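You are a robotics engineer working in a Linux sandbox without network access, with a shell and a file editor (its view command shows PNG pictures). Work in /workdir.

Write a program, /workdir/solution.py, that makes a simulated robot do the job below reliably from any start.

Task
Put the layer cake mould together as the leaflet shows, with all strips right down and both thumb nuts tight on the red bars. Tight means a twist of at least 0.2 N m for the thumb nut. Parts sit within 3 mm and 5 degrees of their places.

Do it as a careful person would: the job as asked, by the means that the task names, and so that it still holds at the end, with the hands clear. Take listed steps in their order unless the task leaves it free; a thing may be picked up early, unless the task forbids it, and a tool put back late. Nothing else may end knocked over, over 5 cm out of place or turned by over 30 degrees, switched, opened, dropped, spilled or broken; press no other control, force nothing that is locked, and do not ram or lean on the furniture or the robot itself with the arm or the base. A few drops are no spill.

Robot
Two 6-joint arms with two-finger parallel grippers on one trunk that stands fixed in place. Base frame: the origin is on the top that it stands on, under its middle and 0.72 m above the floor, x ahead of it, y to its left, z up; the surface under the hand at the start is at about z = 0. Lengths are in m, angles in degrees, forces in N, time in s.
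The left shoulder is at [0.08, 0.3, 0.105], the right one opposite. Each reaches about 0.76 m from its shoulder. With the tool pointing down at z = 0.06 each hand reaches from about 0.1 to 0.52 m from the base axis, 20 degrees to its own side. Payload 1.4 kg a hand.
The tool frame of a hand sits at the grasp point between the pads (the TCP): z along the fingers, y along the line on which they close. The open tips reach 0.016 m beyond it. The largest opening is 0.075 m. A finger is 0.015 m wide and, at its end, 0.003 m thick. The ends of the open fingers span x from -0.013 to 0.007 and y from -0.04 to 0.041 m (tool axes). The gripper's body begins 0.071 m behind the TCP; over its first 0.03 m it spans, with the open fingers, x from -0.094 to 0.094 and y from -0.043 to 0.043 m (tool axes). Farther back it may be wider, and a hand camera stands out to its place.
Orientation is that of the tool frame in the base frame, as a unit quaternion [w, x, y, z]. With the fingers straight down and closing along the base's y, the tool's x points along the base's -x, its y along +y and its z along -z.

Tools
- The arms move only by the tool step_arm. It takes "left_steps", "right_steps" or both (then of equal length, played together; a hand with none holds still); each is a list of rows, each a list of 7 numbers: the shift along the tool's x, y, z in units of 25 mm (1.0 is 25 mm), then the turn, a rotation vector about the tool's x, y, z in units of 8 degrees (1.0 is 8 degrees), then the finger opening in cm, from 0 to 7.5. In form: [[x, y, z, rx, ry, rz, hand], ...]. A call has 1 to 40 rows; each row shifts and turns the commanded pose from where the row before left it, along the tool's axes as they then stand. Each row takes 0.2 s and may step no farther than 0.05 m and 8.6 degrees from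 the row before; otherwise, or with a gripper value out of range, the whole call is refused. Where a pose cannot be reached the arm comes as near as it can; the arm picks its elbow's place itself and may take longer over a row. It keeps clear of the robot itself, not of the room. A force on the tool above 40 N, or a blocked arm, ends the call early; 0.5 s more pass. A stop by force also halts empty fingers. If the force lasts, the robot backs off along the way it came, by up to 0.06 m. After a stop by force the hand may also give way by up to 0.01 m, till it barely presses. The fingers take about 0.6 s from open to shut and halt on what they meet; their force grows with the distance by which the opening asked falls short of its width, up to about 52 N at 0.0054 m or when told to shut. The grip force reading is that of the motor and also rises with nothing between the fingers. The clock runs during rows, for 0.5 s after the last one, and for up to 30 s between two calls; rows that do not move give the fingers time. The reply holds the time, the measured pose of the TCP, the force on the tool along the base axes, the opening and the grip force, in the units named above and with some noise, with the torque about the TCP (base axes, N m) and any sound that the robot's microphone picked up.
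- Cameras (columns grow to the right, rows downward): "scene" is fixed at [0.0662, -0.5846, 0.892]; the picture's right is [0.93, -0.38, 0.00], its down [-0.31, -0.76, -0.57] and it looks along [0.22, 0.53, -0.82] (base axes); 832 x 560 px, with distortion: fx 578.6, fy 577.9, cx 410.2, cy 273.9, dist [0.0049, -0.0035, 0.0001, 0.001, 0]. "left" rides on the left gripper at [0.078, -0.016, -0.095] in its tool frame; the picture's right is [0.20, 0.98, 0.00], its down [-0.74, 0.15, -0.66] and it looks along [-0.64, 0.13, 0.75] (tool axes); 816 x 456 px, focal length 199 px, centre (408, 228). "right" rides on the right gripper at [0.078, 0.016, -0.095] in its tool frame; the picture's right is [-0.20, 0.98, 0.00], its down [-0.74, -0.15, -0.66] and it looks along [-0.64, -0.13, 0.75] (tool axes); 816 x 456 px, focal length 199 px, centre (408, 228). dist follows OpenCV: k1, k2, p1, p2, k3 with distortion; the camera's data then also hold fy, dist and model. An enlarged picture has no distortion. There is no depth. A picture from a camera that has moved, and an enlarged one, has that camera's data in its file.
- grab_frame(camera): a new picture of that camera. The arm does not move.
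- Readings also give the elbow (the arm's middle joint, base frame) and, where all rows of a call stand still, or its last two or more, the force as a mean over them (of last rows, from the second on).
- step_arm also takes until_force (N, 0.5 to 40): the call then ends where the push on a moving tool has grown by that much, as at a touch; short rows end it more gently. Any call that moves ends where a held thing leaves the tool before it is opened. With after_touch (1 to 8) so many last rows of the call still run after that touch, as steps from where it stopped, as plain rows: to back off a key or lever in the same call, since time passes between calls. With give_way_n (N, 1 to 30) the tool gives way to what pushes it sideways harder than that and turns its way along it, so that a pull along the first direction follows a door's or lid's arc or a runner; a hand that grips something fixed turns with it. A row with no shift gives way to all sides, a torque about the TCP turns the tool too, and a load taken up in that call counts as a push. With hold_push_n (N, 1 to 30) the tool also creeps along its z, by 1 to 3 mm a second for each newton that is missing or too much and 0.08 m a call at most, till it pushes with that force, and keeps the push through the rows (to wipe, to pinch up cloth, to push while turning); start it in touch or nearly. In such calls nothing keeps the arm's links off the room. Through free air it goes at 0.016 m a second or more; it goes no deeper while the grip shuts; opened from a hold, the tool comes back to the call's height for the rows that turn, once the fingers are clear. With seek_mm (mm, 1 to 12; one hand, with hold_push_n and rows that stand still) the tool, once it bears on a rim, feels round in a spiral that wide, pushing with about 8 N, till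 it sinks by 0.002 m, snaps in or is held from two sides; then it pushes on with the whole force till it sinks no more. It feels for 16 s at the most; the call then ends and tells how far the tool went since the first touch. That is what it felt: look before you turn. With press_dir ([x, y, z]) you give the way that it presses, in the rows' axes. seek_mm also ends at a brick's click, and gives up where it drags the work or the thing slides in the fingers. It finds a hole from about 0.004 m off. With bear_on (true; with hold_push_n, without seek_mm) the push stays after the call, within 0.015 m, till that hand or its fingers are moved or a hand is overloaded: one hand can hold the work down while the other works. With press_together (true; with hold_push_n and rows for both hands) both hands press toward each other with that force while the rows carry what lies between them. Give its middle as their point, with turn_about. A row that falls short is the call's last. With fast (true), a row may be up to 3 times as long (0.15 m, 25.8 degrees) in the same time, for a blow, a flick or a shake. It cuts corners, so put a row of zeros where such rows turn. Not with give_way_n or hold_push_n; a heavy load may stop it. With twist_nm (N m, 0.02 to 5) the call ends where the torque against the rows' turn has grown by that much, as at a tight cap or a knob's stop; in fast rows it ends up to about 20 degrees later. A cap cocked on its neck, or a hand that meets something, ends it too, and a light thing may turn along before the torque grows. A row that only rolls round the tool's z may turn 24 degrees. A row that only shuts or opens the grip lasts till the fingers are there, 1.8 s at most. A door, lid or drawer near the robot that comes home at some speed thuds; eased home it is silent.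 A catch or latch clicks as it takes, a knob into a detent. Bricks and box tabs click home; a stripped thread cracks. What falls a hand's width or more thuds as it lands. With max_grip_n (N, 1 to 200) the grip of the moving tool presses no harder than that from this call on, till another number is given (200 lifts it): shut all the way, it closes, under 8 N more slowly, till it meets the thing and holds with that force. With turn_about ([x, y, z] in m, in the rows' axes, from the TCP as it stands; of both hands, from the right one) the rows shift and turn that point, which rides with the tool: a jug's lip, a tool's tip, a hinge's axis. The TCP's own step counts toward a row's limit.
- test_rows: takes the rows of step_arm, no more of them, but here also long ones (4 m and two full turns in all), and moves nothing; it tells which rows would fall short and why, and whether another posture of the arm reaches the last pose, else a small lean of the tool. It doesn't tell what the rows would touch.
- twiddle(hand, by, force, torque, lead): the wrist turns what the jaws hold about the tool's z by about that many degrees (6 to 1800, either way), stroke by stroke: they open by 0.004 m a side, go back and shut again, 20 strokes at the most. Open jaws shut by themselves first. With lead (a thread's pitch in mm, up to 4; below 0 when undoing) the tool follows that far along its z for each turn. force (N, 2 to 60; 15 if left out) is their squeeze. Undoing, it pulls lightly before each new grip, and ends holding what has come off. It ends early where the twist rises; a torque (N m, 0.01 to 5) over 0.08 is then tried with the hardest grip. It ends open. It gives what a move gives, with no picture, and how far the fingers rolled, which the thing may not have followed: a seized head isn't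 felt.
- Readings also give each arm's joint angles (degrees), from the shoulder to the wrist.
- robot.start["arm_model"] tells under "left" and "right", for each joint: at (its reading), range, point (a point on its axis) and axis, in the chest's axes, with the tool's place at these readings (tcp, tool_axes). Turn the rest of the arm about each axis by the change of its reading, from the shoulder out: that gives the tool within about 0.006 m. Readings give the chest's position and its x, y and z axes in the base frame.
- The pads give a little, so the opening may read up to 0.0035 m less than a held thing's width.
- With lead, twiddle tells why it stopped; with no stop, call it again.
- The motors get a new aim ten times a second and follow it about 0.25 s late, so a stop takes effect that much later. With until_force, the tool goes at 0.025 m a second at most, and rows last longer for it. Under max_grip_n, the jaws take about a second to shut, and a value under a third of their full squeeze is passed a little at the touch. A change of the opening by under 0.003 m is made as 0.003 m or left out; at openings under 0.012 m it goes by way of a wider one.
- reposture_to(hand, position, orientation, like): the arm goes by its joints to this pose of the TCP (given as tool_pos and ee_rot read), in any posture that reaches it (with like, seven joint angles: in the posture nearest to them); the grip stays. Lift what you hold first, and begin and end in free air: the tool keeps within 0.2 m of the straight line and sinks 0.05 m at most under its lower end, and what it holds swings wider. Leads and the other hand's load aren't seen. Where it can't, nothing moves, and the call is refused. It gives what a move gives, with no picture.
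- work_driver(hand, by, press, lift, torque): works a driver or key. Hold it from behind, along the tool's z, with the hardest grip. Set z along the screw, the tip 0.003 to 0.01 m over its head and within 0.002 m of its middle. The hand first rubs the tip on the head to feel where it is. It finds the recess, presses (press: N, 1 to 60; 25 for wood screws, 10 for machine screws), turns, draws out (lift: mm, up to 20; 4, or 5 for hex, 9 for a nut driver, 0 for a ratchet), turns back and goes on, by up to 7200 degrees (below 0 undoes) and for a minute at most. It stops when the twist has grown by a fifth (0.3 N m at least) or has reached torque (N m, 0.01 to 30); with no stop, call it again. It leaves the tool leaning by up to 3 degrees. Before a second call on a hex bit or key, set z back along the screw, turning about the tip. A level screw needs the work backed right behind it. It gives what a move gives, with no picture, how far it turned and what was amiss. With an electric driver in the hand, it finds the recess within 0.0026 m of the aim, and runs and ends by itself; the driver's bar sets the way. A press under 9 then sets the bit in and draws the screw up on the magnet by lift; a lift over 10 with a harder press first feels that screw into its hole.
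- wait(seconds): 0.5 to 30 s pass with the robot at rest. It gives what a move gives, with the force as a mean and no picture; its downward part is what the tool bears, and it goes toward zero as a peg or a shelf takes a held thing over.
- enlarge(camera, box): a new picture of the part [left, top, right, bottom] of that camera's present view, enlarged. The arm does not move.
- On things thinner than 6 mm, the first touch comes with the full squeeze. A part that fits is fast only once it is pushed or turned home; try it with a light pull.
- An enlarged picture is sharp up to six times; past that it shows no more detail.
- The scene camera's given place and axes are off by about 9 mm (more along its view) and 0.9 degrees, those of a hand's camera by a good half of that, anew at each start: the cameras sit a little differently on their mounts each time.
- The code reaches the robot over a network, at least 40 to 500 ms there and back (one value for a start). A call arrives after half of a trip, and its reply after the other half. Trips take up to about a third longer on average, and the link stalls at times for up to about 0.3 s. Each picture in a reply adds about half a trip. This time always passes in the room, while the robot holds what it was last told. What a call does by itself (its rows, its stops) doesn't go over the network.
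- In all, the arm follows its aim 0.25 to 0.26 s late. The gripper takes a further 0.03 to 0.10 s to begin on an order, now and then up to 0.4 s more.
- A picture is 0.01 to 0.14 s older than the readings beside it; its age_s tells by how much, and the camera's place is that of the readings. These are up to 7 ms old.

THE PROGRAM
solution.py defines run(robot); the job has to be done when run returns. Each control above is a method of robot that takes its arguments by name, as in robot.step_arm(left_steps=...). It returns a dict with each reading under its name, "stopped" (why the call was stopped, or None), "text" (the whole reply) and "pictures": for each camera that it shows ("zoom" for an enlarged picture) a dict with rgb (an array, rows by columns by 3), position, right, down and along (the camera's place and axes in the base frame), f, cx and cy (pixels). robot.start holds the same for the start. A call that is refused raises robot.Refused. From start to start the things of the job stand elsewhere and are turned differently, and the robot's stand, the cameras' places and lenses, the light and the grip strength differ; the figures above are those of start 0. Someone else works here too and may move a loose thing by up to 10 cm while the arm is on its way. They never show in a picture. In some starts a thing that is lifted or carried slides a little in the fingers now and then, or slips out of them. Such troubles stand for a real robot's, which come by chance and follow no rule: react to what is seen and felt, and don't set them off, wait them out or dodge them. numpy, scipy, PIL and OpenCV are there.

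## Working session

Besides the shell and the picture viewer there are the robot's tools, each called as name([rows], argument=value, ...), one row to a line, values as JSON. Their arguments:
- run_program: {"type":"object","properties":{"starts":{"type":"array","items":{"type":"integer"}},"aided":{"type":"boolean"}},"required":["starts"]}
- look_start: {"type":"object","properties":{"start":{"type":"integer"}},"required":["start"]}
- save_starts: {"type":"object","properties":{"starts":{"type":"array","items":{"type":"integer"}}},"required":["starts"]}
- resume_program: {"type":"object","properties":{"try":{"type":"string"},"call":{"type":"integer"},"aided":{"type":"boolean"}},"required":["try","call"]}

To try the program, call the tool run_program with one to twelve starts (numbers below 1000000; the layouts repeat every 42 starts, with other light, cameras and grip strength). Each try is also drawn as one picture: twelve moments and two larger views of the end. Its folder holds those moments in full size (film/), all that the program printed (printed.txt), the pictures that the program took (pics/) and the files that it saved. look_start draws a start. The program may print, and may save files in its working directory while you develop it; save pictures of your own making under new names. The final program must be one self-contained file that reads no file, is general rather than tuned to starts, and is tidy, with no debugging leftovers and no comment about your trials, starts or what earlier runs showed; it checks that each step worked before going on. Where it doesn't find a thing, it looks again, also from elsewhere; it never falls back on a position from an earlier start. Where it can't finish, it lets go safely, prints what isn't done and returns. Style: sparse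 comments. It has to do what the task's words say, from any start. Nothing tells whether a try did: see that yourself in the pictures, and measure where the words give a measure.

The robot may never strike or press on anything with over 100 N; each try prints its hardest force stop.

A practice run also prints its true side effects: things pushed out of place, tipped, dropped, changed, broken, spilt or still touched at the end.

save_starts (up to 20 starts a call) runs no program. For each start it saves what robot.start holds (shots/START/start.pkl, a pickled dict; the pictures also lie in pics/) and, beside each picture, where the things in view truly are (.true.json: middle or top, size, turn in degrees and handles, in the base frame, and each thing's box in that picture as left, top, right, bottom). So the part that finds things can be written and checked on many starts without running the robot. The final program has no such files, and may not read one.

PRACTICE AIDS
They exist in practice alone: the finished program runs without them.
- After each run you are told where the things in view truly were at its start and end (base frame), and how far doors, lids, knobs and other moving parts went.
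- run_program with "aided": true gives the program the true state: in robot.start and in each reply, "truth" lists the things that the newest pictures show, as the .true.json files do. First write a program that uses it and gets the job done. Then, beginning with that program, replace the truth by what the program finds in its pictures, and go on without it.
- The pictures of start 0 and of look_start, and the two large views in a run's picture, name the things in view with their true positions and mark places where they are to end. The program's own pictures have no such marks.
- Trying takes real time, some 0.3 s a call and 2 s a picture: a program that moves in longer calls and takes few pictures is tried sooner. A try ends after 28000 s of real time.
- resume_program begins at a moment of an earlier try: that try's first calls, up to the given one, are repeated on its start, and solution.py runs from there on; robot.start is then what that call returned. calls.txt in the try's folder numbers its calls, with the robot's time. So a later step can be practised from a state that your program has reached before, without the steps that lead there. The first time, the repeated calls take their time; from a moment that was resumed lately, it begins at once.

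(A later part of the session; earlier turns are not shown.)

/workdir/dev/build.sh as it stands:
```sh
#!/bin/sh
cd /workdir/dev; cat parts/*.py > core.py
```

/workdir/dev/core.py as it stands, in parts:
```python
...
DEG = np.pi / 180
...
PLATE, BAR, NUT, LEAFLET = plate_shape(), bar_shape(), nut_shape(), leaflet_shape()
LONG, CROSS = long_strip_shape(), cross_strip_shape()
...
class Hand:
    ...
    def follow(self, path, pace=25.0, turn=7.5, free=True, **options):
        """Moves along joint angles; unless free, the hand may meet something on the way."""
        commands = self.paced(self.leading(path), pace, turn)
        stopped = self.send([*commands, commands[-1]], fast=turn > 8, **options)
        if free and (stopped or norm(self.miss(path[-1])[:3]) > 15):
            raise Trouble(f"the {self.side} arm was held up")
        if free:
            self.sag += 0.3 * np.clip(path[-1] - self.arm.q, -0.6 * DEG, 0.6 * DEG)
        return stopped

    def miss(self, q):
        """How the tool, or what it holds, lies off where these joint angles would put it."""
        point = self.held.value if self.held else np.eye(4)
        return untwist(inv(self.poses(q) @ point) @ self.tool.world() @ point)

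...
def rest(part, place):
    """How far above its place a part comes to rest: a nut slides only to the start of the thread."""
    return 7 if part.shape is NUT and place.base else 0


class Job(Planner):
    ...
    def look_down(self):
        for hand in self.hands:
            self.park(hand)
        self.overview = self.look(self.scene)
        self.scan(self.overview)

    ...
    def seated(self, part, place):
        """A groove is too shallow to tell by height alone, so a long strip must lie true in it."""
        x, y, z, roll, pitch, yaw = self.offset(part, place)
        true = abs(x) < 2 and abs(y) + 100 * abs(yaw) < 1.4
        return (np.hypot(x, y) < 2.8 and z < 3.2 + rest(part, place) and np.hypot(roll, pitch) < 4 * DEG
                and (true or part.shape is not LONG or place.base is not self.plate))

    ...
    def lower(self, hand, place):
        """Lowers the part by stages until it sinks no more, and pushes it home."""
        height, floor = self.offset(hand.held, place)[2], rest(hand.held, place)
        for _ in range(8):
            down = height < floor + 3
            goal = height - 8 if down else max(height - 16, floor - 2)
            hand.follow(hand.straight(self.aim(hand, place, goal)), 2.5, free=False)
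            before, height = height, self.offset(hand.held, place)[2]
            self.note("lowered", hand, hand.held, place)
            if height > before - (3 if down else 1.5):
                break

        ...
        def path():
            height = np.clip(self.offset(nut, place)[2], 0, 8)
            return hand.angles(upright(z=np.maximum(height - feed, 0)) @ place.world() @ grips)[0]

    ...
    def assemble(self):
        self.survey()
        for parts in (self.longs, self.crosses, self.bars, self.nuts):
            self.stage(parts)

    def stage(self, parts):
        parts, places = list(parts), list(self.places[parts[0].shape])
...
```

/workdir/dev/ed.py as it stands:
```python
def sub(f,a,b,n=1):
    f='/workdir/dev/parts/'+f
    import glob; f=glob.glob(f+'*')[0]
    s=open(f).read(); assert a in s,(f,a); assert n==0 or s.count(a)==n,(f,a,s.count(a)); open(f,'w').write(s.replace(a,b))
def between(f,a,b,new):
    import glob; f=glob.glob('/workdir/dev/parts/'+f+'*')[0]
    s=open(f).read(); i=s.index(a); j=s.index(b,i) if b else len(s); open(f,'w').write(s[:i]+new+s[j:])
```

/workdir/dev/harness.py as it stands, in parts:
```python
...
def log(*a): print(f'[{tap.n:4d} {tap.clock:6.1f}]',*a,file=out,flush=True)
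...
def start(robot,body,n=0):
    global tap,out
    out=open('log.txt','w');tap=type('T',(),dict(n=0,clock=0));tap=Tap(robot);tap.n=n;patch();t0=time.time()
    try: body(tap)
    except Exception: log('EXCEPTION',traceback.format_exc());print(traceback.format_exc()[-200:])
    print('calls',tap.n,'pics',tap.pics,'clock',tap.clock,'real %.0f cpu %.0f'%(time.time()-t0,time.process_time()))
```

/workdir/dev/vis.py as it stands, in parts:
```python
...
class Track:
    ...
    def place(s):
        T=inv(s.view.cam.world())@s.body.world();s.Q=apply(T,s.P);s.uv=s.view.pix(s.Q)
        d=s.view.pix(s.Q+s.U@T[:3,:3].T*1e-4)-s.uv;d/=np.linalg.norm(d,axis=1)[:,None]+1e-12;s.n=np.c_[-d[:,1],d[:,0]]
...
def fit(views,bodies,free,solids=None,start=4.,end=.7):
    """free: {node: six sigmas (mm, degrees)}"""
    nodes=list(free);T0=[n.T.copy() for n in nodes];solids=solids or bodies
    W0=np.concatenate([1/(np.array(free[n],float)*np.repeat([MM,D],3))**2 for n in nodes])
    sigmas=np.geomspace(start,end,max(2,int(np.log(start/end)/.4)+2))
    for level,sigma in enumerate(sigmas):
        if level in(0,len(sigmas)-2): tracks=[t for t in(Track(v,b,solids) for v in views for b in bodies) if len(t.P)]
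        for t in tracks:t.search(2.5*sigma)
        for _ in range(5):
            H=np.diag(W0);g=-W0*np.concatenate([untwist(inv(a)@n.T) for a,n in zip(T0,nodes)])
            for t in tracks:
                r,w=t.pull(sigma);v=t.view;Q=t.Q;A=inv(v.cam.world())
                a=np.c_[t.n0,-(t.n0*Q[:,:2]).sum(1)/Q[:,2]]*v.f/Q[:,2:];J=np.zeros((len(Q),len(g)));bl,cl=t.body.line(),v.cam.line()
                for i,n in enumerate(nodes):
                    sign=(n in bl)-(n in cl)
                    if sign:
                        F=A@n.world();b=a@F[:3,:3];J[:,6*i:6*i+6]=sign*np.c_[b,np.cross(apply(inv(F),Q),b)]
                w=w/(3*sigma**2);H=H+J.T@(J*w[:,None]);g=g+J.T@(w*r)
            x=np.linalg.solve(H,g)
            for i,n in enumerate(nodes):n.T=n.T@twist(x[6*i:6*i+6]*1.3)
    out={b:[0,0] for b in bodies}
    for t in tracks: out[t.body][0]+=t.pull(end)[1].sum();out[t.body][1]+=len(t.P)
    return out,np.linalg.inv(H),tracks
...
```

View /workdir/runs/031_start4/film.png

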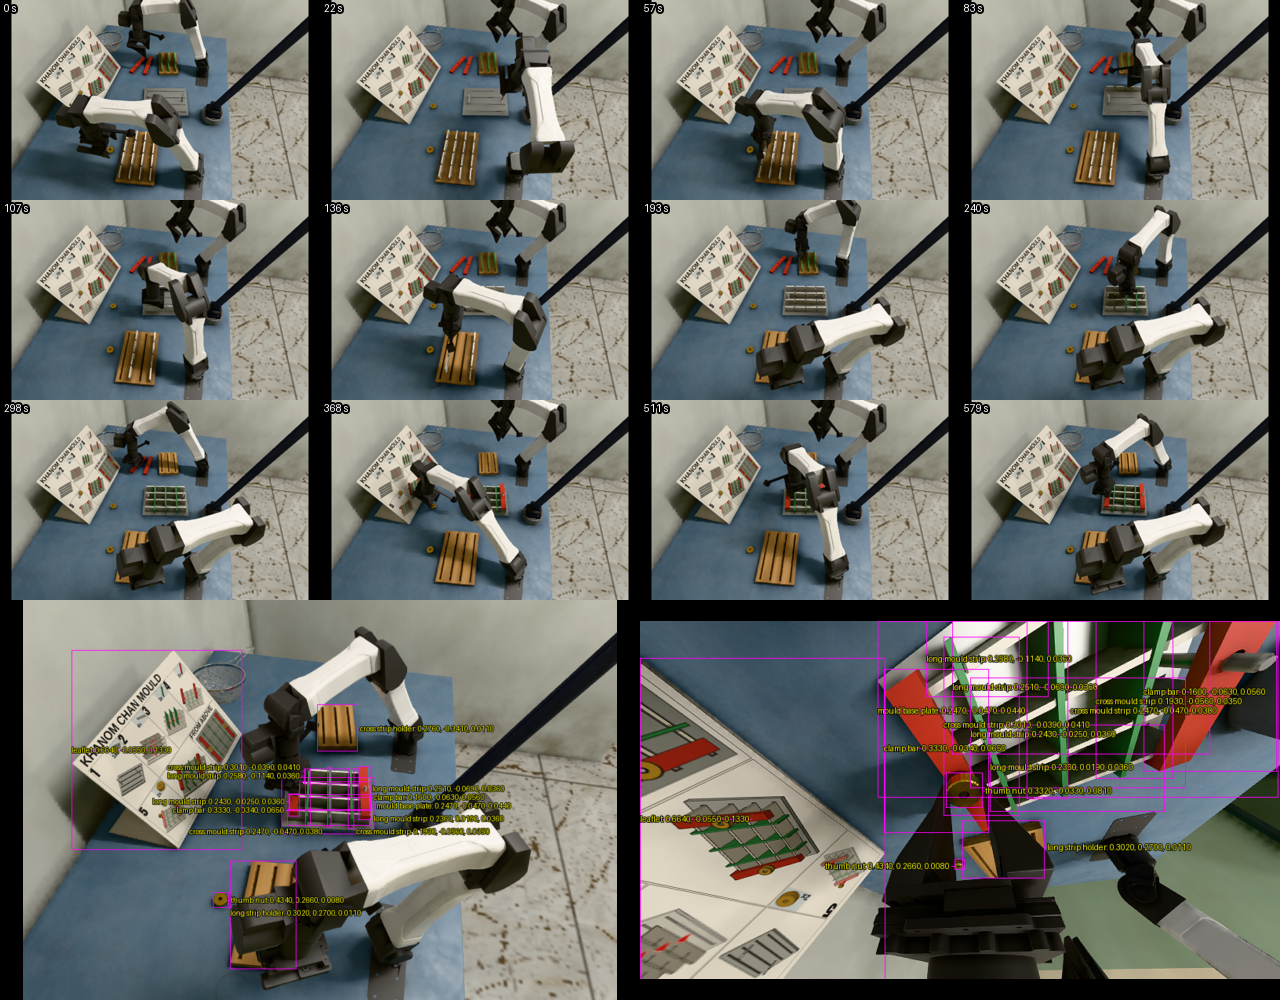

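```bash
cd /workdir/dev; cat > /tmp/e.py <<'EOF'
from ed import *
sub('e','''(stopped or norm(self.miss(path[-1])[:3]) > 15):''','''(stopped or abs(path[-1] - self.arm.q).max() > 2.5 * DEG):''')
sub('h','''        return (np.hypot(x, y) < 2.8 and z < 3.2 + rest(part, place) and np.hypot(roll, pitch) < 4 * DEG
                and (true or part.shape is not LONG or place.base is not self.plate))''','''        level = np.hypot(roll, pitch) < 4 * DEG or part.shape is NUT
        return (np.hypot(x, y) < 2.8 and z < 3.2 + rest(part, place) and level
                and (true or part.shape is not LONG or place.base is not self.plate))''')
sub('h','''        for _ in range(8):
            try:
                for body in (self.plate''','''        for _ in range(5):
            try:
                for body in (self.plate''')
sub('h','''        for parts in (self.longs, self.crosses, self.bars, self.nuts):
            self.stage(parts)
''','''        for parts in (self.longs, self.crosses, self.bars, self.nuts):
            self.stage(parts)
        self.look_down()
''')
EOF
PYTHONPATH=/workdir/dev python /tmp/e.py; ./build.sh
cat > ../solution.py <<'EOF'
import sys; sys.path.insert(0,'/workdir/dev')
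import harness as H
from core import *
def body(robot):
    Job(robot).assemble()
def run(robot): H.start(robot,body)
EOF
cat > /workdir/dev/sum.sh <<'EOF'
#!/bin/sh
# usage: sum.sh NNN  -> unusual events of each run
for d in /workdir/runs/$1_start*; do echo "== $d $(tail -1 $d/printed.txt)"; grep -E "PRINT|TEXT|LATE|REFIT|TRUTH|UNKNOWN|EXC|REFUSED|Error|Trouble" $d/log.txt | grep -v "torque grew" | cut -c1-${2:-170} | head -${3:-14}; done
EOF
chmod +x sum.sh
```

```text
(no output)
```

run_program(starts=[1,5,6,7,10,12,13,14,15,16,17,18], aided=true)

```text
start 1: the program ran to its end; ended at 775 s after 530 calls; force stops 0; side effects: chan nut is still touched; picture: runs/032_start1/film.png
truly, at the start (base frame, m): mould base plate middle [0.31, -0.134, 0.039], turned -8.0 degrees; long mould strip middle [0.288, 0.138, 0.031], turned -96.0 degrees; long mould strip middle [0.328, 0.134, 0.031], turned -96.0 degrees; long mould strip middle [0.368, 0.13, 0.031], turned -96.0 degrees; long mould strip middle [0.408, 0.126, 0.031], turned -96.0 degrees; cross mould strip middle [0.198, -0.384, 0.029], turned -113.0 degrees; cross mould strip middle [0.235, -0.4, 0.029], turned -113.0 degrees; cross mould strip middle [0.271, -0.416, 0.029], turned -113.0 degrees; clamp bar middle [0.398, -0.345, 0.008], turned -102.0 degrees; clamp bar middle [0.492, -0.415, 0.008], turned -85.0 degrees; thumb nut middle [0.509, -0.077, 0.008], turned 79.0 degrees; thumb nut middle [0.604, 0.133, 0.008], turned 49.0 degrees; cross strip holder middle [0.235, -0.4, 0.011], turned -113.0 degrees; long strip holder middle [0.348, 0.132, 0.011], turned -96.0 degrees
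truly, at the end (base frame, m): mould base plate middle [0.309, -0.133, 0.039], turned -8.0 degrees; long mould strip middle [0.306, -0.156, 0.031], turned 172.0 degrees; long mould strip middle [0.299, -0.2, 0.031], turned 172.0 degrees; long mould strip middle [0.312, -0.111, 0.031], turned -8.0 degrees; long mould strip middle [0.318, -0.066, 0.031], turned -8.0 degrees; cross mould strip middle [0.309, -0.133, 0.033], turned 82.0 degrees; cross mould strip middle [0.254, -0.126, 0.033], turned 82.0 degrees; cross mould strip middle [0.363, -0.141, 0.033], turned 82.0 degrees; clamp bar middle [0.222, -0.121, 0.055], turned 82.0 degrees; clamp bar middle [0.396, -0.146, 0.055], turned 82.0 degrees; thumb nut middle [0.509, -0.077, 0.008], turned 79.0 degrees; thumb nut middle [0.224, -0.118, 0.093], turned -32.0 degrees; cross strip holder middle [0.234, -0.4, 0.011], turned -113.0 degrees; long strip holder middle [0.348, 0.132, 0.011], turned -96.0 degrees; leaflet middle [0.656, -0.139, 0.133], turned -92.0 degrees
[321] Once more, as the thumb nut does not go in
[368] Once more, as the thumb nut does not go in
[419] Once more, as the thumb nut does not go in
[475] Once more, as the thumb nut does not go in
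[530] Once more, as the thumb nut does not go in
y", line 64, in g
    r=f(self,*a,**k)
  File "/workdir/dev/core.py", line 1408, in install
    raise Trouble(f"a {part.shape.name} is not in its place")
core.Trouble: a thumb nut is not in its place

calls 530 pics 148 clock 775.2 real 1117 cpu 118

start 5: the program ran to its end; ended at 56 s after 34 calls; force stops 0; side effects: none; picture: runs/032_start5/film.png
truly, at the start (base frame, m): mould base plate middle [0.181, 0.094, 0.039], turned -177.0 degrees; long mould strip middle [0.254, 0.387, 0.031], turned -117.0 degrees; long mould strip middle [0.289, 0.369, 0.031], turned -117.0 degrees; long mould strip middle [0.325, 0.351, 0.031], turned -117.0 degrees; long mould strip middle [0.361, 0.333, 0.031], turned -117.0 degrees; cross mould strip middle [0.148, -0.14, 0.029], turned -75.0 degrees; cross mould strip middle [0.187, -0.13, 0.029], turned -75.0 degrees; cross mould strip middle [0.225, -0.119, 0.029], turned -75.0 degrees; clamp bar middle [0.402, -0.262, 0.008], turned 75.0 degrees; clamp bar middle [0.447, -0.102, 0.008], turned 13.0 degrees; thumb nut middle [0.414, 0.032, 0.008], turned -125.0 degrees; thumb nut middle [0.502, 0.325, 0.008], turned 27.0 degrees; long strip holder middle [0.307, 0.36, 0.011], turned -117.0 degrees; cross strip holder middle [0.187, -0.13, 0.011], turned -75.0 degrees; sieve middle [0.67, -0.39, 0.046], turned -100.0 degrees; leaflet middle [0.682, 0.039, 0.133], turned -87.0 degrees
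truly, at the end (base frame, m): mould base plate middle [0.181, 0.094, 0.039], turned -177.0 degrees; long mould strip middle [0.254, 0.387, 0.031], turned -117.0 degrees; long mould strip middle [0.289, 0.369, 0.031], turned -117.0 degrees; long mould strip middle [0.325, 0.351, 0.031], turned -117.0 degrees; long mould strip middle [0.361, 0.333, 0.031], turned -117.0 degrees; cross mould strip middle [0.148, -0.14, 0.029], turned -75.0 degrees; cross mould strip middle [0.187, -0.13, 0.029], turned -75.0 degrees; cross mould strip middle [0.225, -0.119, 0.029], turned -75.0 degrees; clamp bar middle [0.402, -0.262, 0.008], turned 75.0 degrees; clamp bar middle [0.447, -0.102, 0.008], turned 13.0 degrees; thumb nut middle [0.414, 0.032, 0.008], turned -125.0 degrees; thumb nut middle [0.502, 0.325, 0.008], turned 27.0 degrees; long strip holder middle [0.307, 0.36, 0.011], turned -117.0 degrees; cross strip holder middle [0.187, -0.13, 0.011], turned -75.0 degrees
 goal)
                 ~~~~~~~~~~^^^^^^^^^^^^
  File "/workdir/dev/core.py", line 1167, in route
    raise Trouble(f"the {hand.side} arm has no free way")
core.Trouble: the right arm has no free way

calls 34 pics 12 clock 55.4 real 112 cpu 17

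start 6: the program ran to its end; ended at 803 s after 456 calls; force stops 0; side effects: none; picture: runs/032_start6/film.png
truly, at the start (base frame, m): mould base plate middle [0.303, -0.107, 0.039], turned 158.0 degrees; long mould strip middle [0.261, 0.179, 0.031], turned -87.0 degrees; long mould strip middle [0.3, 0.182, 0.031], turned -87.0 degrees; long mould strip middle [0.34, 0.184, 0.031], turned -87.0 degrees; long mould strip middle [0.38, 0.186, 0.031], turned -87.0 degrees; cross mould strip middle [0.24, -0.354, 0.029], turned -111.0 degrees; cross mould strip middle [0.278, -0.369, 0.029], turned -111.0 degrees; cross mould strip middle [0.315, -0.383, 0.029], turned -111.0 degrees; clamp bar middle [0.404, -0.37, 0.008], turned -93.0 degrees; clamp bar middle [0.471, -0.365, 0.008], turned -101.0 degrees; thumb nut middle [0.487, -0.088, 0.008], turned -81.0 degrees; thumb nut middle [0.522, 0.064, 0.008], turned -166.0 degrees; long strip holder middle [0.32, 0.183, 0.011], turned -87.0 degrees; cross strip holder middle [0.278, -0.369, 0.011], turned -111.0 degrees; sieve middle [0.67, -0.54, 0.046], turned -100.0 degrees; leaflet middle [0.663, 0.01, 0.133], turned -91.0 degrees
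truly, at the end (base frame, m): mould base plate middle [0.303, -0.106, 0.039], turned 158.0 degrees; long mould strip middle [0.277, -0.169, 0.031], turned 158.0 degrees; long mould strip middle [0.294, -0.128, 0.031], turned -22.0 degrees; long mould strip middle [0.311, -0.086, 0.031], turned -22.0 degrees; long mould strip middle [0.328, -0.044, 0.031], turned -22.0 degrees; cross mould strip middle [0.251, -0.086, 0.033], turned 68.0 degrees; cross mould strip middle [0.302, -0.107, 0.033], turned 68.0 degrees; cross mould strip middle [0.354, -0.128, 0.033], turned 68.0 degrees; clamp bar middle [0.384, -0.14, 0.055], turned -113.0 degrees; clamp bar middle [0.221, -0.074, 0.055], turned -112.0 degrees; thumb nut middle [0.384, -0.139, 0.071], turned -87.0 degrees; thumb nut middle [0.221, -0.074, 0.071], turned 4.0 degrees; cross strip holder middle [0.277, -0.369, 0.011], turned -111.0 degrees; long strip holder middle [0.32, 0.183, 0.011], turned -87.0 degrees
[239] Once more, as the clamp bar is not where it was
[363] Once more, as the fingers don't get down to the thumb nut
calls 456 pics 108 clock 802.9 real 1136 cpu 92

start 7: the program ran to its end; ended at 61 s after 37 calls; force stops 0; side effects: none; picture: runs/032_start7/film.png
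truly, at the start (base frame, m): mould base plate middle [0.361, -0.202, 0.039], turned -175.0 degrees; long mould strip middle [0.126, 0.09, 0.031], turned -94.0 degrees; long mould strip middle [0.166, 0.087, 0.031], turned -94.0 degrees; long mould strip middle [0.206, 0.085, 0.031], turned -94.0 degrees; long mould strip middle [0.246, 0.082, 0.031], turned -94.0 degrees; cross mould strip middle [0.245, -0.441, 0.029], turned -102.0 degrees; cross mould strip middle [0.284, -0.449, 0.029], turned -102.0 degrees; cross mould strip middle [0.323, -0.457, 0.029], turned -102.0 degrees; clamp bar middle [0.397, -0.441, 0.008], turned -91.0 degrees; clamp bar middle [0.46, -0.43, 0.008], turned -81.0 degrees; thumb nut middle [0.476, -0.05, 0.008], turned 27.0 degrees; thumb nut middle [0.45, 0.059, 0.008], turned 169.0 degrees; cross strip holder middle [0.284, -0.449, 0.011], turned -102.0 degrees; leaflet middle [0.635, -0.138, 0.133], turned -85.0 degrees; long strip holder middle [0.186, 0.086, 0.011], turned -94.0 degrees; sieve middle [0.67, -0.59, 0.046], turned -100.0 degrees
truly, at the end (base frame, m): mould base plate middle [0.361, -0.202, 0.039], turned -175.0 degrees; long mould strip middle [0.126, 0.09, 0.031], turned -94.0 degrees; long mould strip middle [0.166, 0.087, 0.031], turned -94.0 degrees; long mould strip middle [0.206, 0.085, 0.031], turned -94.0 degrees; long mould strip middle [0.246, 0.082, 0.031], turned -94.0 degrees; cross mould strip middle [0.245, -0.441, 0.029], turned -102.0 degrees; cross mould strip middle [0.284, -0.449, 0.029], turned -102.0 degrees; cross mould strip middle [0.323, -0.457, 0.029], turned -102.0 degrees; clamp bar middle [0.397, -0.441, 0.008], turned -91.0 degrees; clamp bar middle [0.46, -0.43, 0.008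], turned -81.0 degrees; thumb nut middle [0.476, -0.05, 0.008], turned 27.0 degrees; thumb nut middle [0.45, 0.059, 0.008], turned 169.0 degrees; leaflet middle [0.635, -0.138, 0.133], turned -85.0 degrees; long strip holder middle [0.186, 0.086, 0.011], turned -94.0 degrees; cross strip holder middle [0.284, -0.449, 0.011], turned -102.0 degrees; sieve middle [0.67, -0.59, 0.046], turned -100.0 degrees
[37] Once more, as the right arm has no free way
[37] Once more, as the right arm has no free way
[37] Once more, as the right arm has no free way
[37] Once more, as the right arm has no free way
[37] Once more, as the right arm has no free way
", line 64, in g
    r=f(self,*a,**k)
  File "/workdir/dev/core.py", line 1408, in install
    raise Trouble(f"a {part.shape.name} is not in its place")
core.Trouble: a long strip is not in its place

calls 37 pics 13 clock 60.3 real 143 cpu 28

start 10: the program ran to its end; ended at 787 s after 452 calls; force stops 0; side effects: none; picture: runs/032_start10/film.png
truly, at the start (base frame, m): mould base plate middle [0.323, 0.175, 0.039], turned -79.0 degrees; long mould strip middle [0.206, 0.46, 0.031], turned -93.0 degrees; long mould strip middle [0.246, 0.458, 0.031], turned -93.0 degrees; long mould strip middle [0.286, 0.456, 0.031], turned -93.0 degrees; long mould strip middle [0.326, 0.454, 0.031], turned -93.0 degrees; cross mould strip middle [0.109, -0.082, 0.029], turned -108.0 degrees; cross mould strip middle [0.147, -0.095, 0.029], turned -108.0 degrees; cross mould strip middle [0.185, -0.107, 0.029], turned -108.0 degrees; clamp bar middle [0.376, -0.081, 0.008], turned 96.0 degrees; clamp bar middle [0.475, -0.125, 0.008], turned -100.0 degrees; thumb nut middle [0.493, 0.242, 0.008],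 turned 76.0 degrees; thumb nut middle [0.525, 0.326, 0.008], turned -67.0 degrees; long strip holder middle [0.266, 0.457, 0.011], turned -93.0 degrees; sieve middle [0.67, -0.29, 0.046], turned -100.0 degrees; cross strip holder middle [0.147, -0.095, 0.011], turned -108.0 degrees
truly, at the end (base frame, m): mould base plate middle [0.322, 0.175, 0.039], turned -79.0 degrees; long mould strip middle [0.3, 0.171, 0.031], turned 101.0 degrees; long mould strip middle [0.388, 0.188, 0.031], turned 101.0 degrees; long mould strip middle [0.344, 0.179, 0.031], turned 101.0 degrees; long mould strip middle [0.256, 0.162, 0.031], turned 101.0 degrees; cross mould strip middle [0.333, 0.121, 0.033], turned -169.0 degrees; cross mould strip middle [0.322, 0.175, 0.033], turned 11.0 degrees; cross mould strip middle [0.312, 0.229, 0.033], turned 11.0 degrees; clamp bar middle [0.304, 0.261, 0.055], turned -169.0 degrees; clamp bar middle [0.339, 0.09, 0.055], turned -168.0 degrees; thumb nut middle [0.305, 0.262, 0.071], turned -27.0 degrees; thumb nut middle [0.339, 0.089, 0.071], turned -9.0 degrees; long strip holder middle [0.266, 0.457, 0.011], turned -93.0 degrees; cross strip holder middle [0.147, -0.095, 0.011], turned -108.0 degrees
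calls 452 pics 108 clock 787.2 real 1142 cpu 89

start 12: the program ran to its end; ended at 875 s after 511 calls; force stops 0; side effects: none; picture: runs/032_start12/film.png
truly, at the start (base frame, m): mould base plate middle [0.406, 0.06, 0.039], turned -6.0 degrees; long mould strip middle [0.22, 0.319, 0.031], turned -90.0 degrees; long mould strip middle [0.26, 0.32, 0.031], turned -90.0 degrees; long mould strip middle [0.3, 0.32, 0.031], turned -90.0 degrees; long mould strip middle [0.34, 0.32, 0.031], turned -90.0 degrees; cross mould strip middle [0.222, -0.263, 0.029], turned -86.0 degrees; cross mould strip middle [0.262, -0.261, 0.029], turned -86.0 degrees; cross mould strip middle [0.302, -0.258, 0.029], turned -86.0 degrees; clamp bar middle [0.44, -0.177, 0.008], turned -104.0 degrees; clamp bar middle [0.519, -0.231, 0.008], turned 88.0 degrees; thumb nut middle [0.495, 0.264, 0.008], turned -29.0 degrees; thumb nut middle [0.416, 0.238, 0.008], turned -80.0 degrees; long strip holder middle [0.28, 0.32, 0.011], turned -90.0 degrees; cross strip holder middle [0.262, -0.261, 0.011], turned -86.0 degrees; sieve middle [0.67, -0.39, 0.046], turned -100.0 degrees; leaflet middle [0.667, 0.052, 0.133], turned -86.0 degrees
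truly, at the end (base frame, m): mould base plate middle [0.406, 0.061, 0.039], turned -6.0 degrees; long mould strip middle [0.413, 0.128, 0.031], turned 174.0 degrees; long mould strip middle [0.404, 0.038, 0.031], turned 174.0 degrees; long mould strip middle [0.399, -0.007, 0.031], turned 174.0 degrees; long mould strip middle [0.408, 0.083, 0.031], turned -6.0 degrees; cross mould strip middle [0.352, 0.066, 0.033], turned -96.0 degrees; cross mould strip middle [0.406, 0.061, 0.033], turned -96.0 degrees; cross mould strip middle [0.461, 0.055, 0.033], turned -96.0 degrees; clamp bar middle [0.318, 0.069, 0.055], turned -96.0 degrees; clamp bar middle [0.494, 0.051, 0.055], turned 86.0 degrees; thumb nut middle [0.494, 0.051, 0.071], turned -98.0 degrees; thumb nut middle [0.319, 0.07, 0.071], turned -92.0 degrees; long strip holder middle [0.278, 0.32, 0.011], turned -90.0 degrees; cross strip holder middle [0.262, -0.261, 0.011], turned -86.0 degrees
calls 511 pics 123 clock 874.2 real 1251 cpu 99

start 13: the program ran to its end; ended at 834 s after 453 calls; force stops 0; side effects: none; picture: runs/032_start13/film.png
truly, at the start (base frame, m): mould base plate middle [0.266, -0.099, 0.039], turned 169.0 degrees; long mould strip middle [0.177, 0.182, 0.031], turned -96.0 degrees; long mould strip middle [0.217, 0.177, 0.031], turned -96.0 degrees; long mould strip middle [0.256, 0.173, 0.031], turned -96.0 degrees; long mould strip middle [0.296, 0.168, 0.031], turned -96.0 degrees; cross mould strip middle [0.19, -0.346, 0.029], turned -108.0 degrees; cross mould strip middle [0.228, -0.359, 0.029], turned -108.0 degrees; cross mould strip middle [0.266, -0.371, 0.029], turned -108.0 degrees; clamp bar middle [0.376, -0.333, 0.008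], turned -99.0 degrees; clamp bar middle [0.47, -0.261, 0.008], turned 99.0 degrees; thumb nut middle [0.492, -0.056, 0.008], turned -62.0 degrees; thumb nut middle [0.473, 0.19, 0.008], turned 10.0 degrees; cross strip holder middle [0.228, -0.359, 0.011], turned -108.0 degrees; long strip holder middle [0.237, 0.175, 0.011], turned -96.0 degrees; leaflet middle [0.644, -0.051, 0.133], turned -92.0 degrees; sieve middle [0.67, -0.54, 0.046], turned -100.0 degrees
truly, at the end (base frame, m): mould base plate middle [0.266, -0.099, 0.039], turned 168.0 degrees; long mould strip middle [0.261, -0.121, 0.031], turned -12.0 degrees; long mould strip middle [0.252, -0.165, 0.031], turned 168.0 degrees; long mould strip middle [0.271, -0.077, 0.031], turned -12.0 degrees; long mould strip middle [0.28, -0.033, 0.031], turned -12.0 degrees; cross mould strip middle [0.32, -0.11, 0.033], turned 78.0 degrees; cross mould strip middle [0.266, -0.099, 0.033], turned 78.0 degrees; cross mould strip middle [0.212, -0.088, 0.033], turned 78.0 degrees; clamp bar middle [0.181, -0.082, 0.055], turned -102.0 degrees; clamp bar middle [0.352, -0.117, 0.055], turned -102.0 degrees; thumb nut middle [0.353, -0.116, 0.071], turned 32.0 degrees; thumb nut middle [0.18, -0.081, 0.071], turned -82.0 degrees; cross strip holder middle [0.227, -0.358, 0.011], turned -108.0 degrees; long strip holder middle [0.237, 0.175, 0.011], turned -96.0 degrees
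calls 452 pics 109 clock 833.4 real 1187 cpu 93

start 14: the program ran to its end; ended at 384 s after 231 calls; force stops 0; side effects: chan cross is still touched; picture: runs/032_start14/film.png
truly, at the start (base frame, m): mould base plate middle [0.399, -0.067, 0.039], turned 174.0 degrees; long mould strip middle [0.196, 0.228, 0.031], turned -94.0 degrees; long mould strip middle [0.236, 0.225, 0.031], turned -94.0 degrees; long mould strip middle [0.275, 0.222, 0.031], turned -94.0 degrees; long mould strip middle [0.315, 0.219, 0.031], turned -94.0 degrees; cross mould strip middle [0.204, -0.349, 0.029], turned -80.0 degrees; cross mould strip middle [0.243, -0.342, 0.029], turned -80.0 degrees; cross mould strip middle [0.282, -0.335, 0.029], turned -80.0 degrees; clamp bar middle [0.38, -0.319, 0.008], turned -104.0 degrees; clamp bar middle [0.475, -0.285, 0.008], turned -83.0 degrees; thumb nut middle [0.405, 0.073, 0.008], turned -81.0 degrees; thumb nut middle [0.505, 0.093, 0.008], turned 65.0 degrees; long strip holder middle [0.255, 0.224, 0.011], turned -94.0 degrees; cross strip holder middle [0.243, -0.342, 0.011], turned -80.0 degrees; sieve middle [0.67, -0.49, 0.046], turned -100.0 degrees; leaflet middle [0.68, -0.066, 0.133], turned -86.0 degrees
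truly, at the end (base frame, m): mould base plate middle [0.399, -0.067, 0.039], turned 174.0 degrees; long mould strip middle [0.386, -0.171, 0.01], turned 174.0 degrees; long mould strip middle [0.405, -0.018, 0.016], turned -6.0 degrees; long mould strip middle [0.397, -0.089, 0.031], turned -7.0 degrees; long mould strip middle [0.402, -0.052, 0.03], turned -6.0 degrees; cross mould strip middle [0.203, -0.349, 0.029], turned -80.0 degrees; cross mould strip middle [0.243, -0.342, 0.029], turned -80.0 degrees; cross mould strip middle [0.345, -0.063, 0.137], turned 83.0 degrees; clamp bar middle [0.38, -0.319, 0.008], turned -104.0 degrees; clamp bar middle [0.475, -0.285, 0.008], turned -83.0 degrees; thumb nut middle [0.405, 0.073, 0.008], turned -81.0 degrees; thumb nut middle [0.505, 0.093, 0.008], turned 65.0 degrees; long strip holder middle [0.255, 0.224, 0.011], turned -94.0 degrees; cross strip holder middle [0.243, -0.342, 0.011], turned -80.0 degrees; leaflet middle [0.68, -0.066, 0.133], turned -86.0 degrees
[182] Once more, as the base plate is not where it was
[195] Once more, as the base plate is not where it was
[207] Once more, as the base plate is not where it was
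[219] Once more, as the base plate is not where it was
[231] Once more, as the base plate is not where it was
, line 64, in g
    r=f(self,*a,**k)
  File "/workdir/dev/core.py", line 1408, in install
    raise Trouble(f"a {part.shape.name} is not in its place")
core.Trouble: a cross strip is not in its place

calls 231 pics 66 clock 383.8 real 487 cpu 79

start 15: the program ran to its end; ended at 853 s after 474 calls; force stops 0; side effects: none; picture: runs/032_start15/film.png
truly, at the start (base frame, m): mould base plate middle [0.347, 0.032, 0.039], turned -158.0 degrees; long mould strip middle [0.196, 0.289, 0.031], turned -78.0 degrees; long mould strip middle [0.235, 0.297, 0.031], turned -78.0 degrees; long mould strip middle [0.274, 0.306, 0.031], turned -78.0 degrees; long mould strip middle [0.313, 0.314, 0.031], turned -78.0 degrees; cross mould strip middle [0.234, -0.237, 0.029], turned -85.0 degrees; cross mould strip middle [0.274, -0.233, 0.029], turned -85.0 degrees; cross mould strip middle [0.314, -0.229, 0.029], turned -85.0 degrees; clamp bar middle [0.416, -0.245, 0.008], turned 109.0 degrees; clamp bar middle [0.517, -0.224, 0.008], turned 95.0 degrees; thumb nut middle [0.42, 0.255, 0.008], turned -9.0 degrees; thumb nut middle [0.471, 0.198, 0.008], turned -46.0 degrees; long strip holder middle [0.254, 0.301, 0.011], turned -78.0 degrees; cross strip holder middle [0.274, -0.233, 0.011], turned -85.0 degrees; sieve middle [0.67, -0.39, 0.046], turned -100.0 degrees; leaflet middle [0.641, 0.107, 0.133], turned -94.0 degrees
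truly, at the end (base frame, m): mould base plate middle [0.347, 0.032, 0.039], turned -158.0 degrees; long mould strip middle [0.372, -0.031, 0.031], turned -158.0 degrees; long mould strip middle [0.321, 0.094, 0.031], turned 22.0 degrees; long mould strip middle [0.338, 0.053, 0.031], turned 22.0 degrees; long mould strip middle [0.355, 0.011, 0.031], turned -158.0 degrees; cross mould strip middle [0.398, 0.052, 0.033], turned -68.0 degrees; cross mould strip middle [0.347, 0.032, 0.033], turned -68.0 degrees; cross mould strip middle [0.295, 0.011, 0.033], turned -68.0 degrees; clamp bar middle [0.266, -0.001, 0.055], turned 112.0 degrees; clamp bar middle [0.428, 0.066, 0.055], turned 112.0 degrees; thumb nut middle [0.429, 0.065, 0.071], turned 145.0 degrees; thumb nut middle [0.265, 0.0, 0.071], turned -58.0 degrees; long strip holder middle [0.254, 0.301, 0.011], turned -78.0 degrees; cross strip holder middle [0.273, -0.233, 0.011], turned -85.0 degrees
calls 474 pics 113 clock 852.8 real 1220 cpu 95

start 16: the program ran to its end; ended at 881 s after 535 calls; force stops 0; side effects: none; picture: runs/032_start16/film.png
truly, at the start (base frame, m): mould base plate middle [0.293, 0.141, 0.039], turned 15.0 degrees; long mould strip middle [0.227, 0.423, 0.031], turned -118.0 degrees; long mould strip middle [0.262, 0.404, 0.031], turned -118.0 degrees; long mould strip middle [0.297, 0.385, 0.031], turned -118.0 degrees; cross mould strip middle [0.147, -0.139, 0.029], turned -58.0 degrees; cross mould strip middle [0.181, -0.118, 0.029], turned -58.0 degrees; cross mould strip middle [0.215, -0.097, 0.029], turned -58.0 degrees; clamp bar middle [0.415, -0.142, 0.008], turned -87.0 degrees; clamp bar middle [0.495, 0.041, 0.008], turned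 -113.0 degrees; thumb nut middle [0.432, 0.325, 0.008], turned -12.0 degrees; thumb nut middle [0.492, 0.37, 0.008], turned 138.0 degrees; long strip holder middle [0.244, 0.414, 0.011], turned -118.0 degrees; sieve middle [0.67, -0.29, 0.046], turned -100.0 degrees; leaflet middle [0.669, 0.169, 0.133], turned -93.0 degrees; cross strip holder middle [0.181, -0.118, 0.011], turned -58.0 degrees
truly, at the end (base frame, m): mould base plate middle [0.292, 0.141, 0.039], turned 15.0 degrees; long mould strip middle [0.287, 0.162, 0.031], turned -165.0 degrees; long mould strip middle [0.298, 0.119, 0.031], turned -165.0 degrees; long mould strip middle [0.31, 0.076, 0.031], turned -165.0 degrees; long mould strip middle [0.275, 0.206, 0.031], turned -165.0 degrees; cross mould strip middle [0.239, 0.126, 0.033], turned -75.0 degrees; cross mould strip middle [0.293, 0.141, 0.033], turned -75.0 degrees; cross mould strip middle [0.346, 0.155, 0.033], turned -75.0 degrees; clamp bar middle [0.378, 0.163, 0.055], turned -75.0 degrees; clamp bar middle [0.208, 0.119, 0.055], turned -74.0 degrees; thumb nut middle [0.207, 0.118, 0.071], turned -23.0 degrees; thumb nut middle [0.378, 0.164, 0.071], turned -64.0 degrees; long strip holder middle [0.244, 0.414, 0.011], turned -118.0 degrees; cross strip holder middle [0.181, -0.118, 0.011], turned -58.0 degrees
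calls 535 pics 129 clock 880.5 real 1241 cpu 100

start 17: the program ran to its end; ended at 334 s after 236 calls; force stops 0; side effects: chan cross is still touched; picture: runs/032_start17/film.png
truly, at the start (base frame, m): mould base plate middle [0.313, 0.028, 0.039], turned -84.0 degrees; long mould strip middle [0.18, 0.346, 0.031], turned -78.0 degrees; long mould strip middle [0.219, 0.355, 0.031], turned -78.0 degrees; long mould strip middle [0.258, 0.363, 0.031], turned -78.0 degrees; long mould strip middle [0.297, 0.372, 0.031], turned -78.0 degrees; cross mould strip middle [0.183, -0.213, 0.029], turned -109.0 degrees; cross mould strip middle [0.221, -0.226, 0.029], turned -109.0 degrees; cross mould strip middle [0.258, -0.24, 0.029], turned -109.0 degrees; clamp bar middle [0.386, -0.256, 0.008], turned -95.0 degrees; clamp bar middle [0.512, -0.278, 0.008], turned -93.0 degrees; thumb nut middle [0.53, 0.276, 0.008], turned -128.0 degrees; thumb nut middle [0.37, 0.232, 0.008], turned -84.0 degrees; long strip holder middle [0.239, 0.359, 0.011], turned -78.0 degrees; cross strip holder middle [0.221, -0.226, 0.011], turned -109.0 degrees; sieve middle [0.67, -0.39, 0.046], turned -100.0 degrees; leaflet middle [0.681, 0.047, 0.133], turned -89.0 degrees
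truly, at the end (base frame, m): mould base plate middle [0.313, 0.028, 0.039], turned -84.0 degrees; long mould strip middle [0.291, 0.026, 0.031], turned 96.0 degrees; long mould strip middle [0.246, 0.022, 0.031], turned 96.0 degrees; long mould strip middle [0.335, 0.031, 0.031], turned 96.0 degrees; long mould strip middle [0.38, 0.035, 0.031], turned -84.0 degrees; cross mould strip middle [0.183, -0.213, 0.029], turned -109.0 degrees; cross mould strip middle [0.221, -0.226, 0.029], turned -109.0 degrees; cross mould strip middle [0.308, 0.07, 0.092], turned -173.0 degrees; clamp bar middle [0.386, -0.256, 0.008], turned -95.0 degrees; clamp bar middle [0.512, -0.278, 0.008], turned -93.0 degrees; thumb nut middle [0.53, 0.276, 0.008], turned -128.0 degrees; thumb nut middle [0.37, 0.232, 0.008], turned -84.0 degrees; long strip holder middle [0.239, 0.359, 0.011], turned -78.0 degrees; cross strip holder middle [0.221, -0.226, 0.011], turned -109.0 degrees; leaflet middle [0.681, 0.047, 0.133], turned -89.0 degrees
[180] Once more, as the base plate is not where it was
[194] Once more, as the base plate is not where it was
[208] Once more, as the base plate is not where it was
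[222] Once more, as the base plate is not where it was
[236] Once more, as the base plate is not where it was
, line 64, in g
    r=f(self,*a,**k)
  File "/workdir/dev/core.py", line 1408, in install
    raise Trouble(f"a {part.shape.name} is not in its place")
core.Trouble: a cross strip is not in its place

calls 236 pics 66 clock 334.1 real 436 cpu 71

start 18: the program ran to its end; ended at 228 s after 138 calls; force stops 0; side effects: none; picture: runs/032_start18/film.png
truly, at the start (base frame, m): mould base plate middle [0.216, -0.104, 0.039], turned -148.0 degrees; long mould strip middle [0.191, 0.175, 0.031], turned -95.0 degrees; long mould strip middle [0.231, 0.171, 0.031], turned -95.0 degrees; long mould strip middle [0.27, 0.168, 0.031], turned -95.0 degrees; long mould strip middle [0.31, 0.165, 0.031], turned -95.0 degrees; cross mould strip middle [0.218, -0.361, 0.029], turned -107.0 degrees; cross mould strip middle [0.257, -0.372, 0.029], turned -107.0 degrees; cross mould strip middle [0.295, -0.384, 0.029], turned -107.0 degrees; clamp bar middle [0.398, -0.271, 0.008], turned -87.0 degrees; clamp bar middle [0.479, -0.354, 0.008], turned -95.0 degrees; thumb nut middle [0.474, 0.0, 0.008], turned -66.0 degrees; thumb nut middle [0.515, 0.299, 0.008], turned 109.0 degrees; cross strip holder middle [0.257, -0.372, 0.011], turned -107.0 degrees; long strip holder middle [0.25, 0.17, 0.011], turned -95.0 degrees; leaflet middle [0.652, -0.095, 0.133], turned -89.0 degrees; sieve middle [0.67, -0.54, 0.046], turned -100.0 degrees
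truly, at the end (base frame, m): mould base plate middle [0.216, -0.104, 0.039], turned -148.0 degrees; long mould strip middle [0.253, -0.161, 0.031], turned -148.0 degrees; long mould strip middle [0.228, -0.123, 0.031], turned 32.0 degrees; long mould strip middle [0.18, -0.047, 0.031], turned 32.0 degrees; long mould strip middle [0.31, 0.165, 0.031], turned -94.0 degrees; cross mould strip middle [0.218, -0.361, 0.029], turned -107.0 degrees; cross mould strip middle [0.257, -0.372, 0.029], turned -107.0 degrees; cross mould strip middle [0.295, -0.384, 0.029], turned -107.0 degrees; clamp bar middle [0.398, -0.271, 0.008], turned -87.0 degrees; clamp bar middle [0.479, -0.354, 0.008], turned -95.0 degrees; thumb nut middle [0.474, 0.0, 0.008], turned -66.0 degrees; thumb nut middle [0.515, 0.299, 0.008], turned 109.0 degrees; long strip holder middle [0.251, 0.17, 0.011], turned -94.0 degrees; cross strip holder middle [0.257, -0.372, 0.011], turned -107.0 degrees; leaflet middle [0.652, -0.095, 0.133], turned -89.0 degrees
[120] Once more, as the long strip is not where it was
[126] Once more, as the long strip is not where it was
[132] Once more, as the long strip is not where it was
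[138] Once more, as the long strip is not where it was
", line 64, in g
    r=f(self,*a,**k)
  File "/workdir/dev/core.py", line 1408, in install
    raise Trouble(f"a {part.shape.name} is not in its place")
core.Trouble: a long strip is not in its place

calls 138 pics 39 clock 227.5 real 291 cpu 39
```

```bash
cd /workdir/runs; /workdir/dev/sum.sh 032 150 9 | grep -v "^\[.*Once more, as the base plate"; for s in 6 10 12 13 15 16; do echo $s $(grep -c " seen " 032_start$s/log.txt) $(grep -c " released " 032_start$s/log.txt); done
```

```text
== /workdir/runs/032_start1 calls 530 pics 148 clock 775.2 real 1117 cpu 118
[  22   26.1] LATE [-1.25 -0.41 -0.78  0.01 -0.25 -0.03]
[ 321  462.4] PRINT Once more, as the thumb nut does not go in
[ 368  528.8] PRINT Once more, as the thumb nut does not go in
[ 419  604.1] PRINT Once more, as the thumb nut does not go in
[ 475  690.4] PRINT Once more, as the thumb nut does not go in
[ 530  775.2] PRINT Once more, as the thumb nut does not go in
[ 530  775.2] EXCEPTION Traceback (most recent call last):
    raise Trouble(f"a {part.shape.name} is not in its place")
core.Trouble: a thumb nut is not in its place
== /workdir/runs/032_start10 calls 452 pics 108 clock 787.2 real 1142 cpu 89
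[  22   25.7] LATE [-1.92 -0.48 -0.42  0.06 -0.22  0.12]
== /workdir/runs/032_start12 calls 511 pics 123 clock 874.2 real 1251 cpu 99
== /workdir/runs/032_start13 calls 452 pics 109 clock 833.4 real 1187 cpu 93
[  37   49.6] UNKNOWN cross strip holder
[ 280  427.0] REFUSED reposture_to it found no way there; nothing moved
== /workdir/runs/032_start14 calls 231 pics 66 clock 383.8 real 487 cpu 79
[  37   54.9] UNKNOWN cross strip holder
[ 153  248.3] REFIT cross strip True [ -29.5     0.65   62.02   -1.03 -162.89   -0.78]
[ 231  383.8] EXCEPTION Traceback (most recent call last):
    raise Trouble(f"a {part.shape.name} is not in its place")
== /workdir/runs/032_start15 calls 474 pics 113 clock 852.8 real 1220 cpu 95
[  28   37.8] LATE [ 0.35 -0.36  0.23 -0.24 -0.04 -0.05]
[ 191  294.6] LATE [ 0.35 -0.19  0.26 -0.26  0.01  0.08]
[ 200  306.7] LATE [ 1.01 -0.54  0.04 -0.25 -0.    0.13]
[ 218  338.1] LATE [ 0.13 -0.27  0.27 -0.26 -0.05 -0.01]
[ 262  404.1] LATE [ 0.72 -0.22  0.15 -0.24 -0.07  0.05]
== /workdir/runs/032_start16 calls 535 pics 129 clock 880.5 real 1241 cpu 100
[   8    7.0] LATE [-0.68 -0.69 -0.56  0.04 -0.25  0.05]
== /workdir/runs/032_start17 calls 236 pics 66 clock 334.1 real 436 cpu 71
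[  37   45.8] UNKNOWN cross strip holder
[  37   45.8] UNKNOWN clamp bar
[ 236  334.1] EXCEPTION Traceback (most recent call last):
    raise Trouble(f"a {part.shape.name} is not in its place")
== /workdir/runs/032_start18 calls 138 pics 39 clock 227.5 real 291 cpu 39
[ 120  202.9] PRINT Once more, as the long strip is not where it was
[ 126  211.1] PRINT Once more, as the long strip is not where it was
[ 132  219.2] PRINT Once more, as the long strip is not where it was
[ 138  227.5] PRINT Once more, as the long strip is not where it was
[ 138  227.5] EXCEPTION Traceback (most recent call last):
    raise Trouble(f"a {part.shape.name} is not in its place")
core.Trouble: a long strip is not in its place
== /workdir/runs/032_start5 calls 34 pics 12 clock 55.4 real 112 cpu 17
[  34   55.4] EXCEPTION Traceback (most recent call last):
    for view in self.tour(hand, mapped(place, PLATE.patches[0][0]), 4):
    raise Trouble(f"the {hand.side} arm has no free way")
core.Trouble: the right arm has no free way
== /workdir/runs/032_start6 calls 456 pics 108 clock 802.9 real 1136 cpu 92
[  34   42.5] LATE [ 0.68 -0.6  -0.3   0.02 -0.27  0.05]
[ 216  312.9] TRUTH moved clamp bar [ 512. -441.    8.] -101.0 0 was [array([ 404., -370.,    8.]), array([ 471., -365.,    8.])]
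[ 239  346.0] PRINT Once more, as the clamp bar is not where it was
[ 268  391.6] LATE [-1.54 -1.16 -0.23  0.19 -0.18  0.05]
[ 332  537.1] LATE [-0.7   1.53  0.46 -0.23 -0.12 -0.02]
[ 363  605.4] PRINT Once more, as the fingers don't get down to the thumb nut
[ 446  787.9] LATE [ 0.46  0.27 -0.45 -0.06 -0.12 -0.34]
== /workdir/runs/032_start7 calls 37 pics 13 clock 60.3 real 143 cpu 28
[  37   60.3] PRINT Once more, as the right arm has no free way
[  37   60.3] PRINT Once more, as the right arm has no free way
[  37   60.3] PRINT Once more, as the right arm has no free way
[  37   60.3] PRINT Once more, as the right arm has no free way
[  37   60.3] PRINT Once more, as the right arm has no free way
[  37   60.3] EXCEPTION Traceback (most recent call last):
    raise Trouble(f"a {part.shape.name} is not in its place")
core.Trouble: a long strip is not in its place
6 11 11
10 12 11
12 15 11
13 11 11
15 12 11
16 15 15
```

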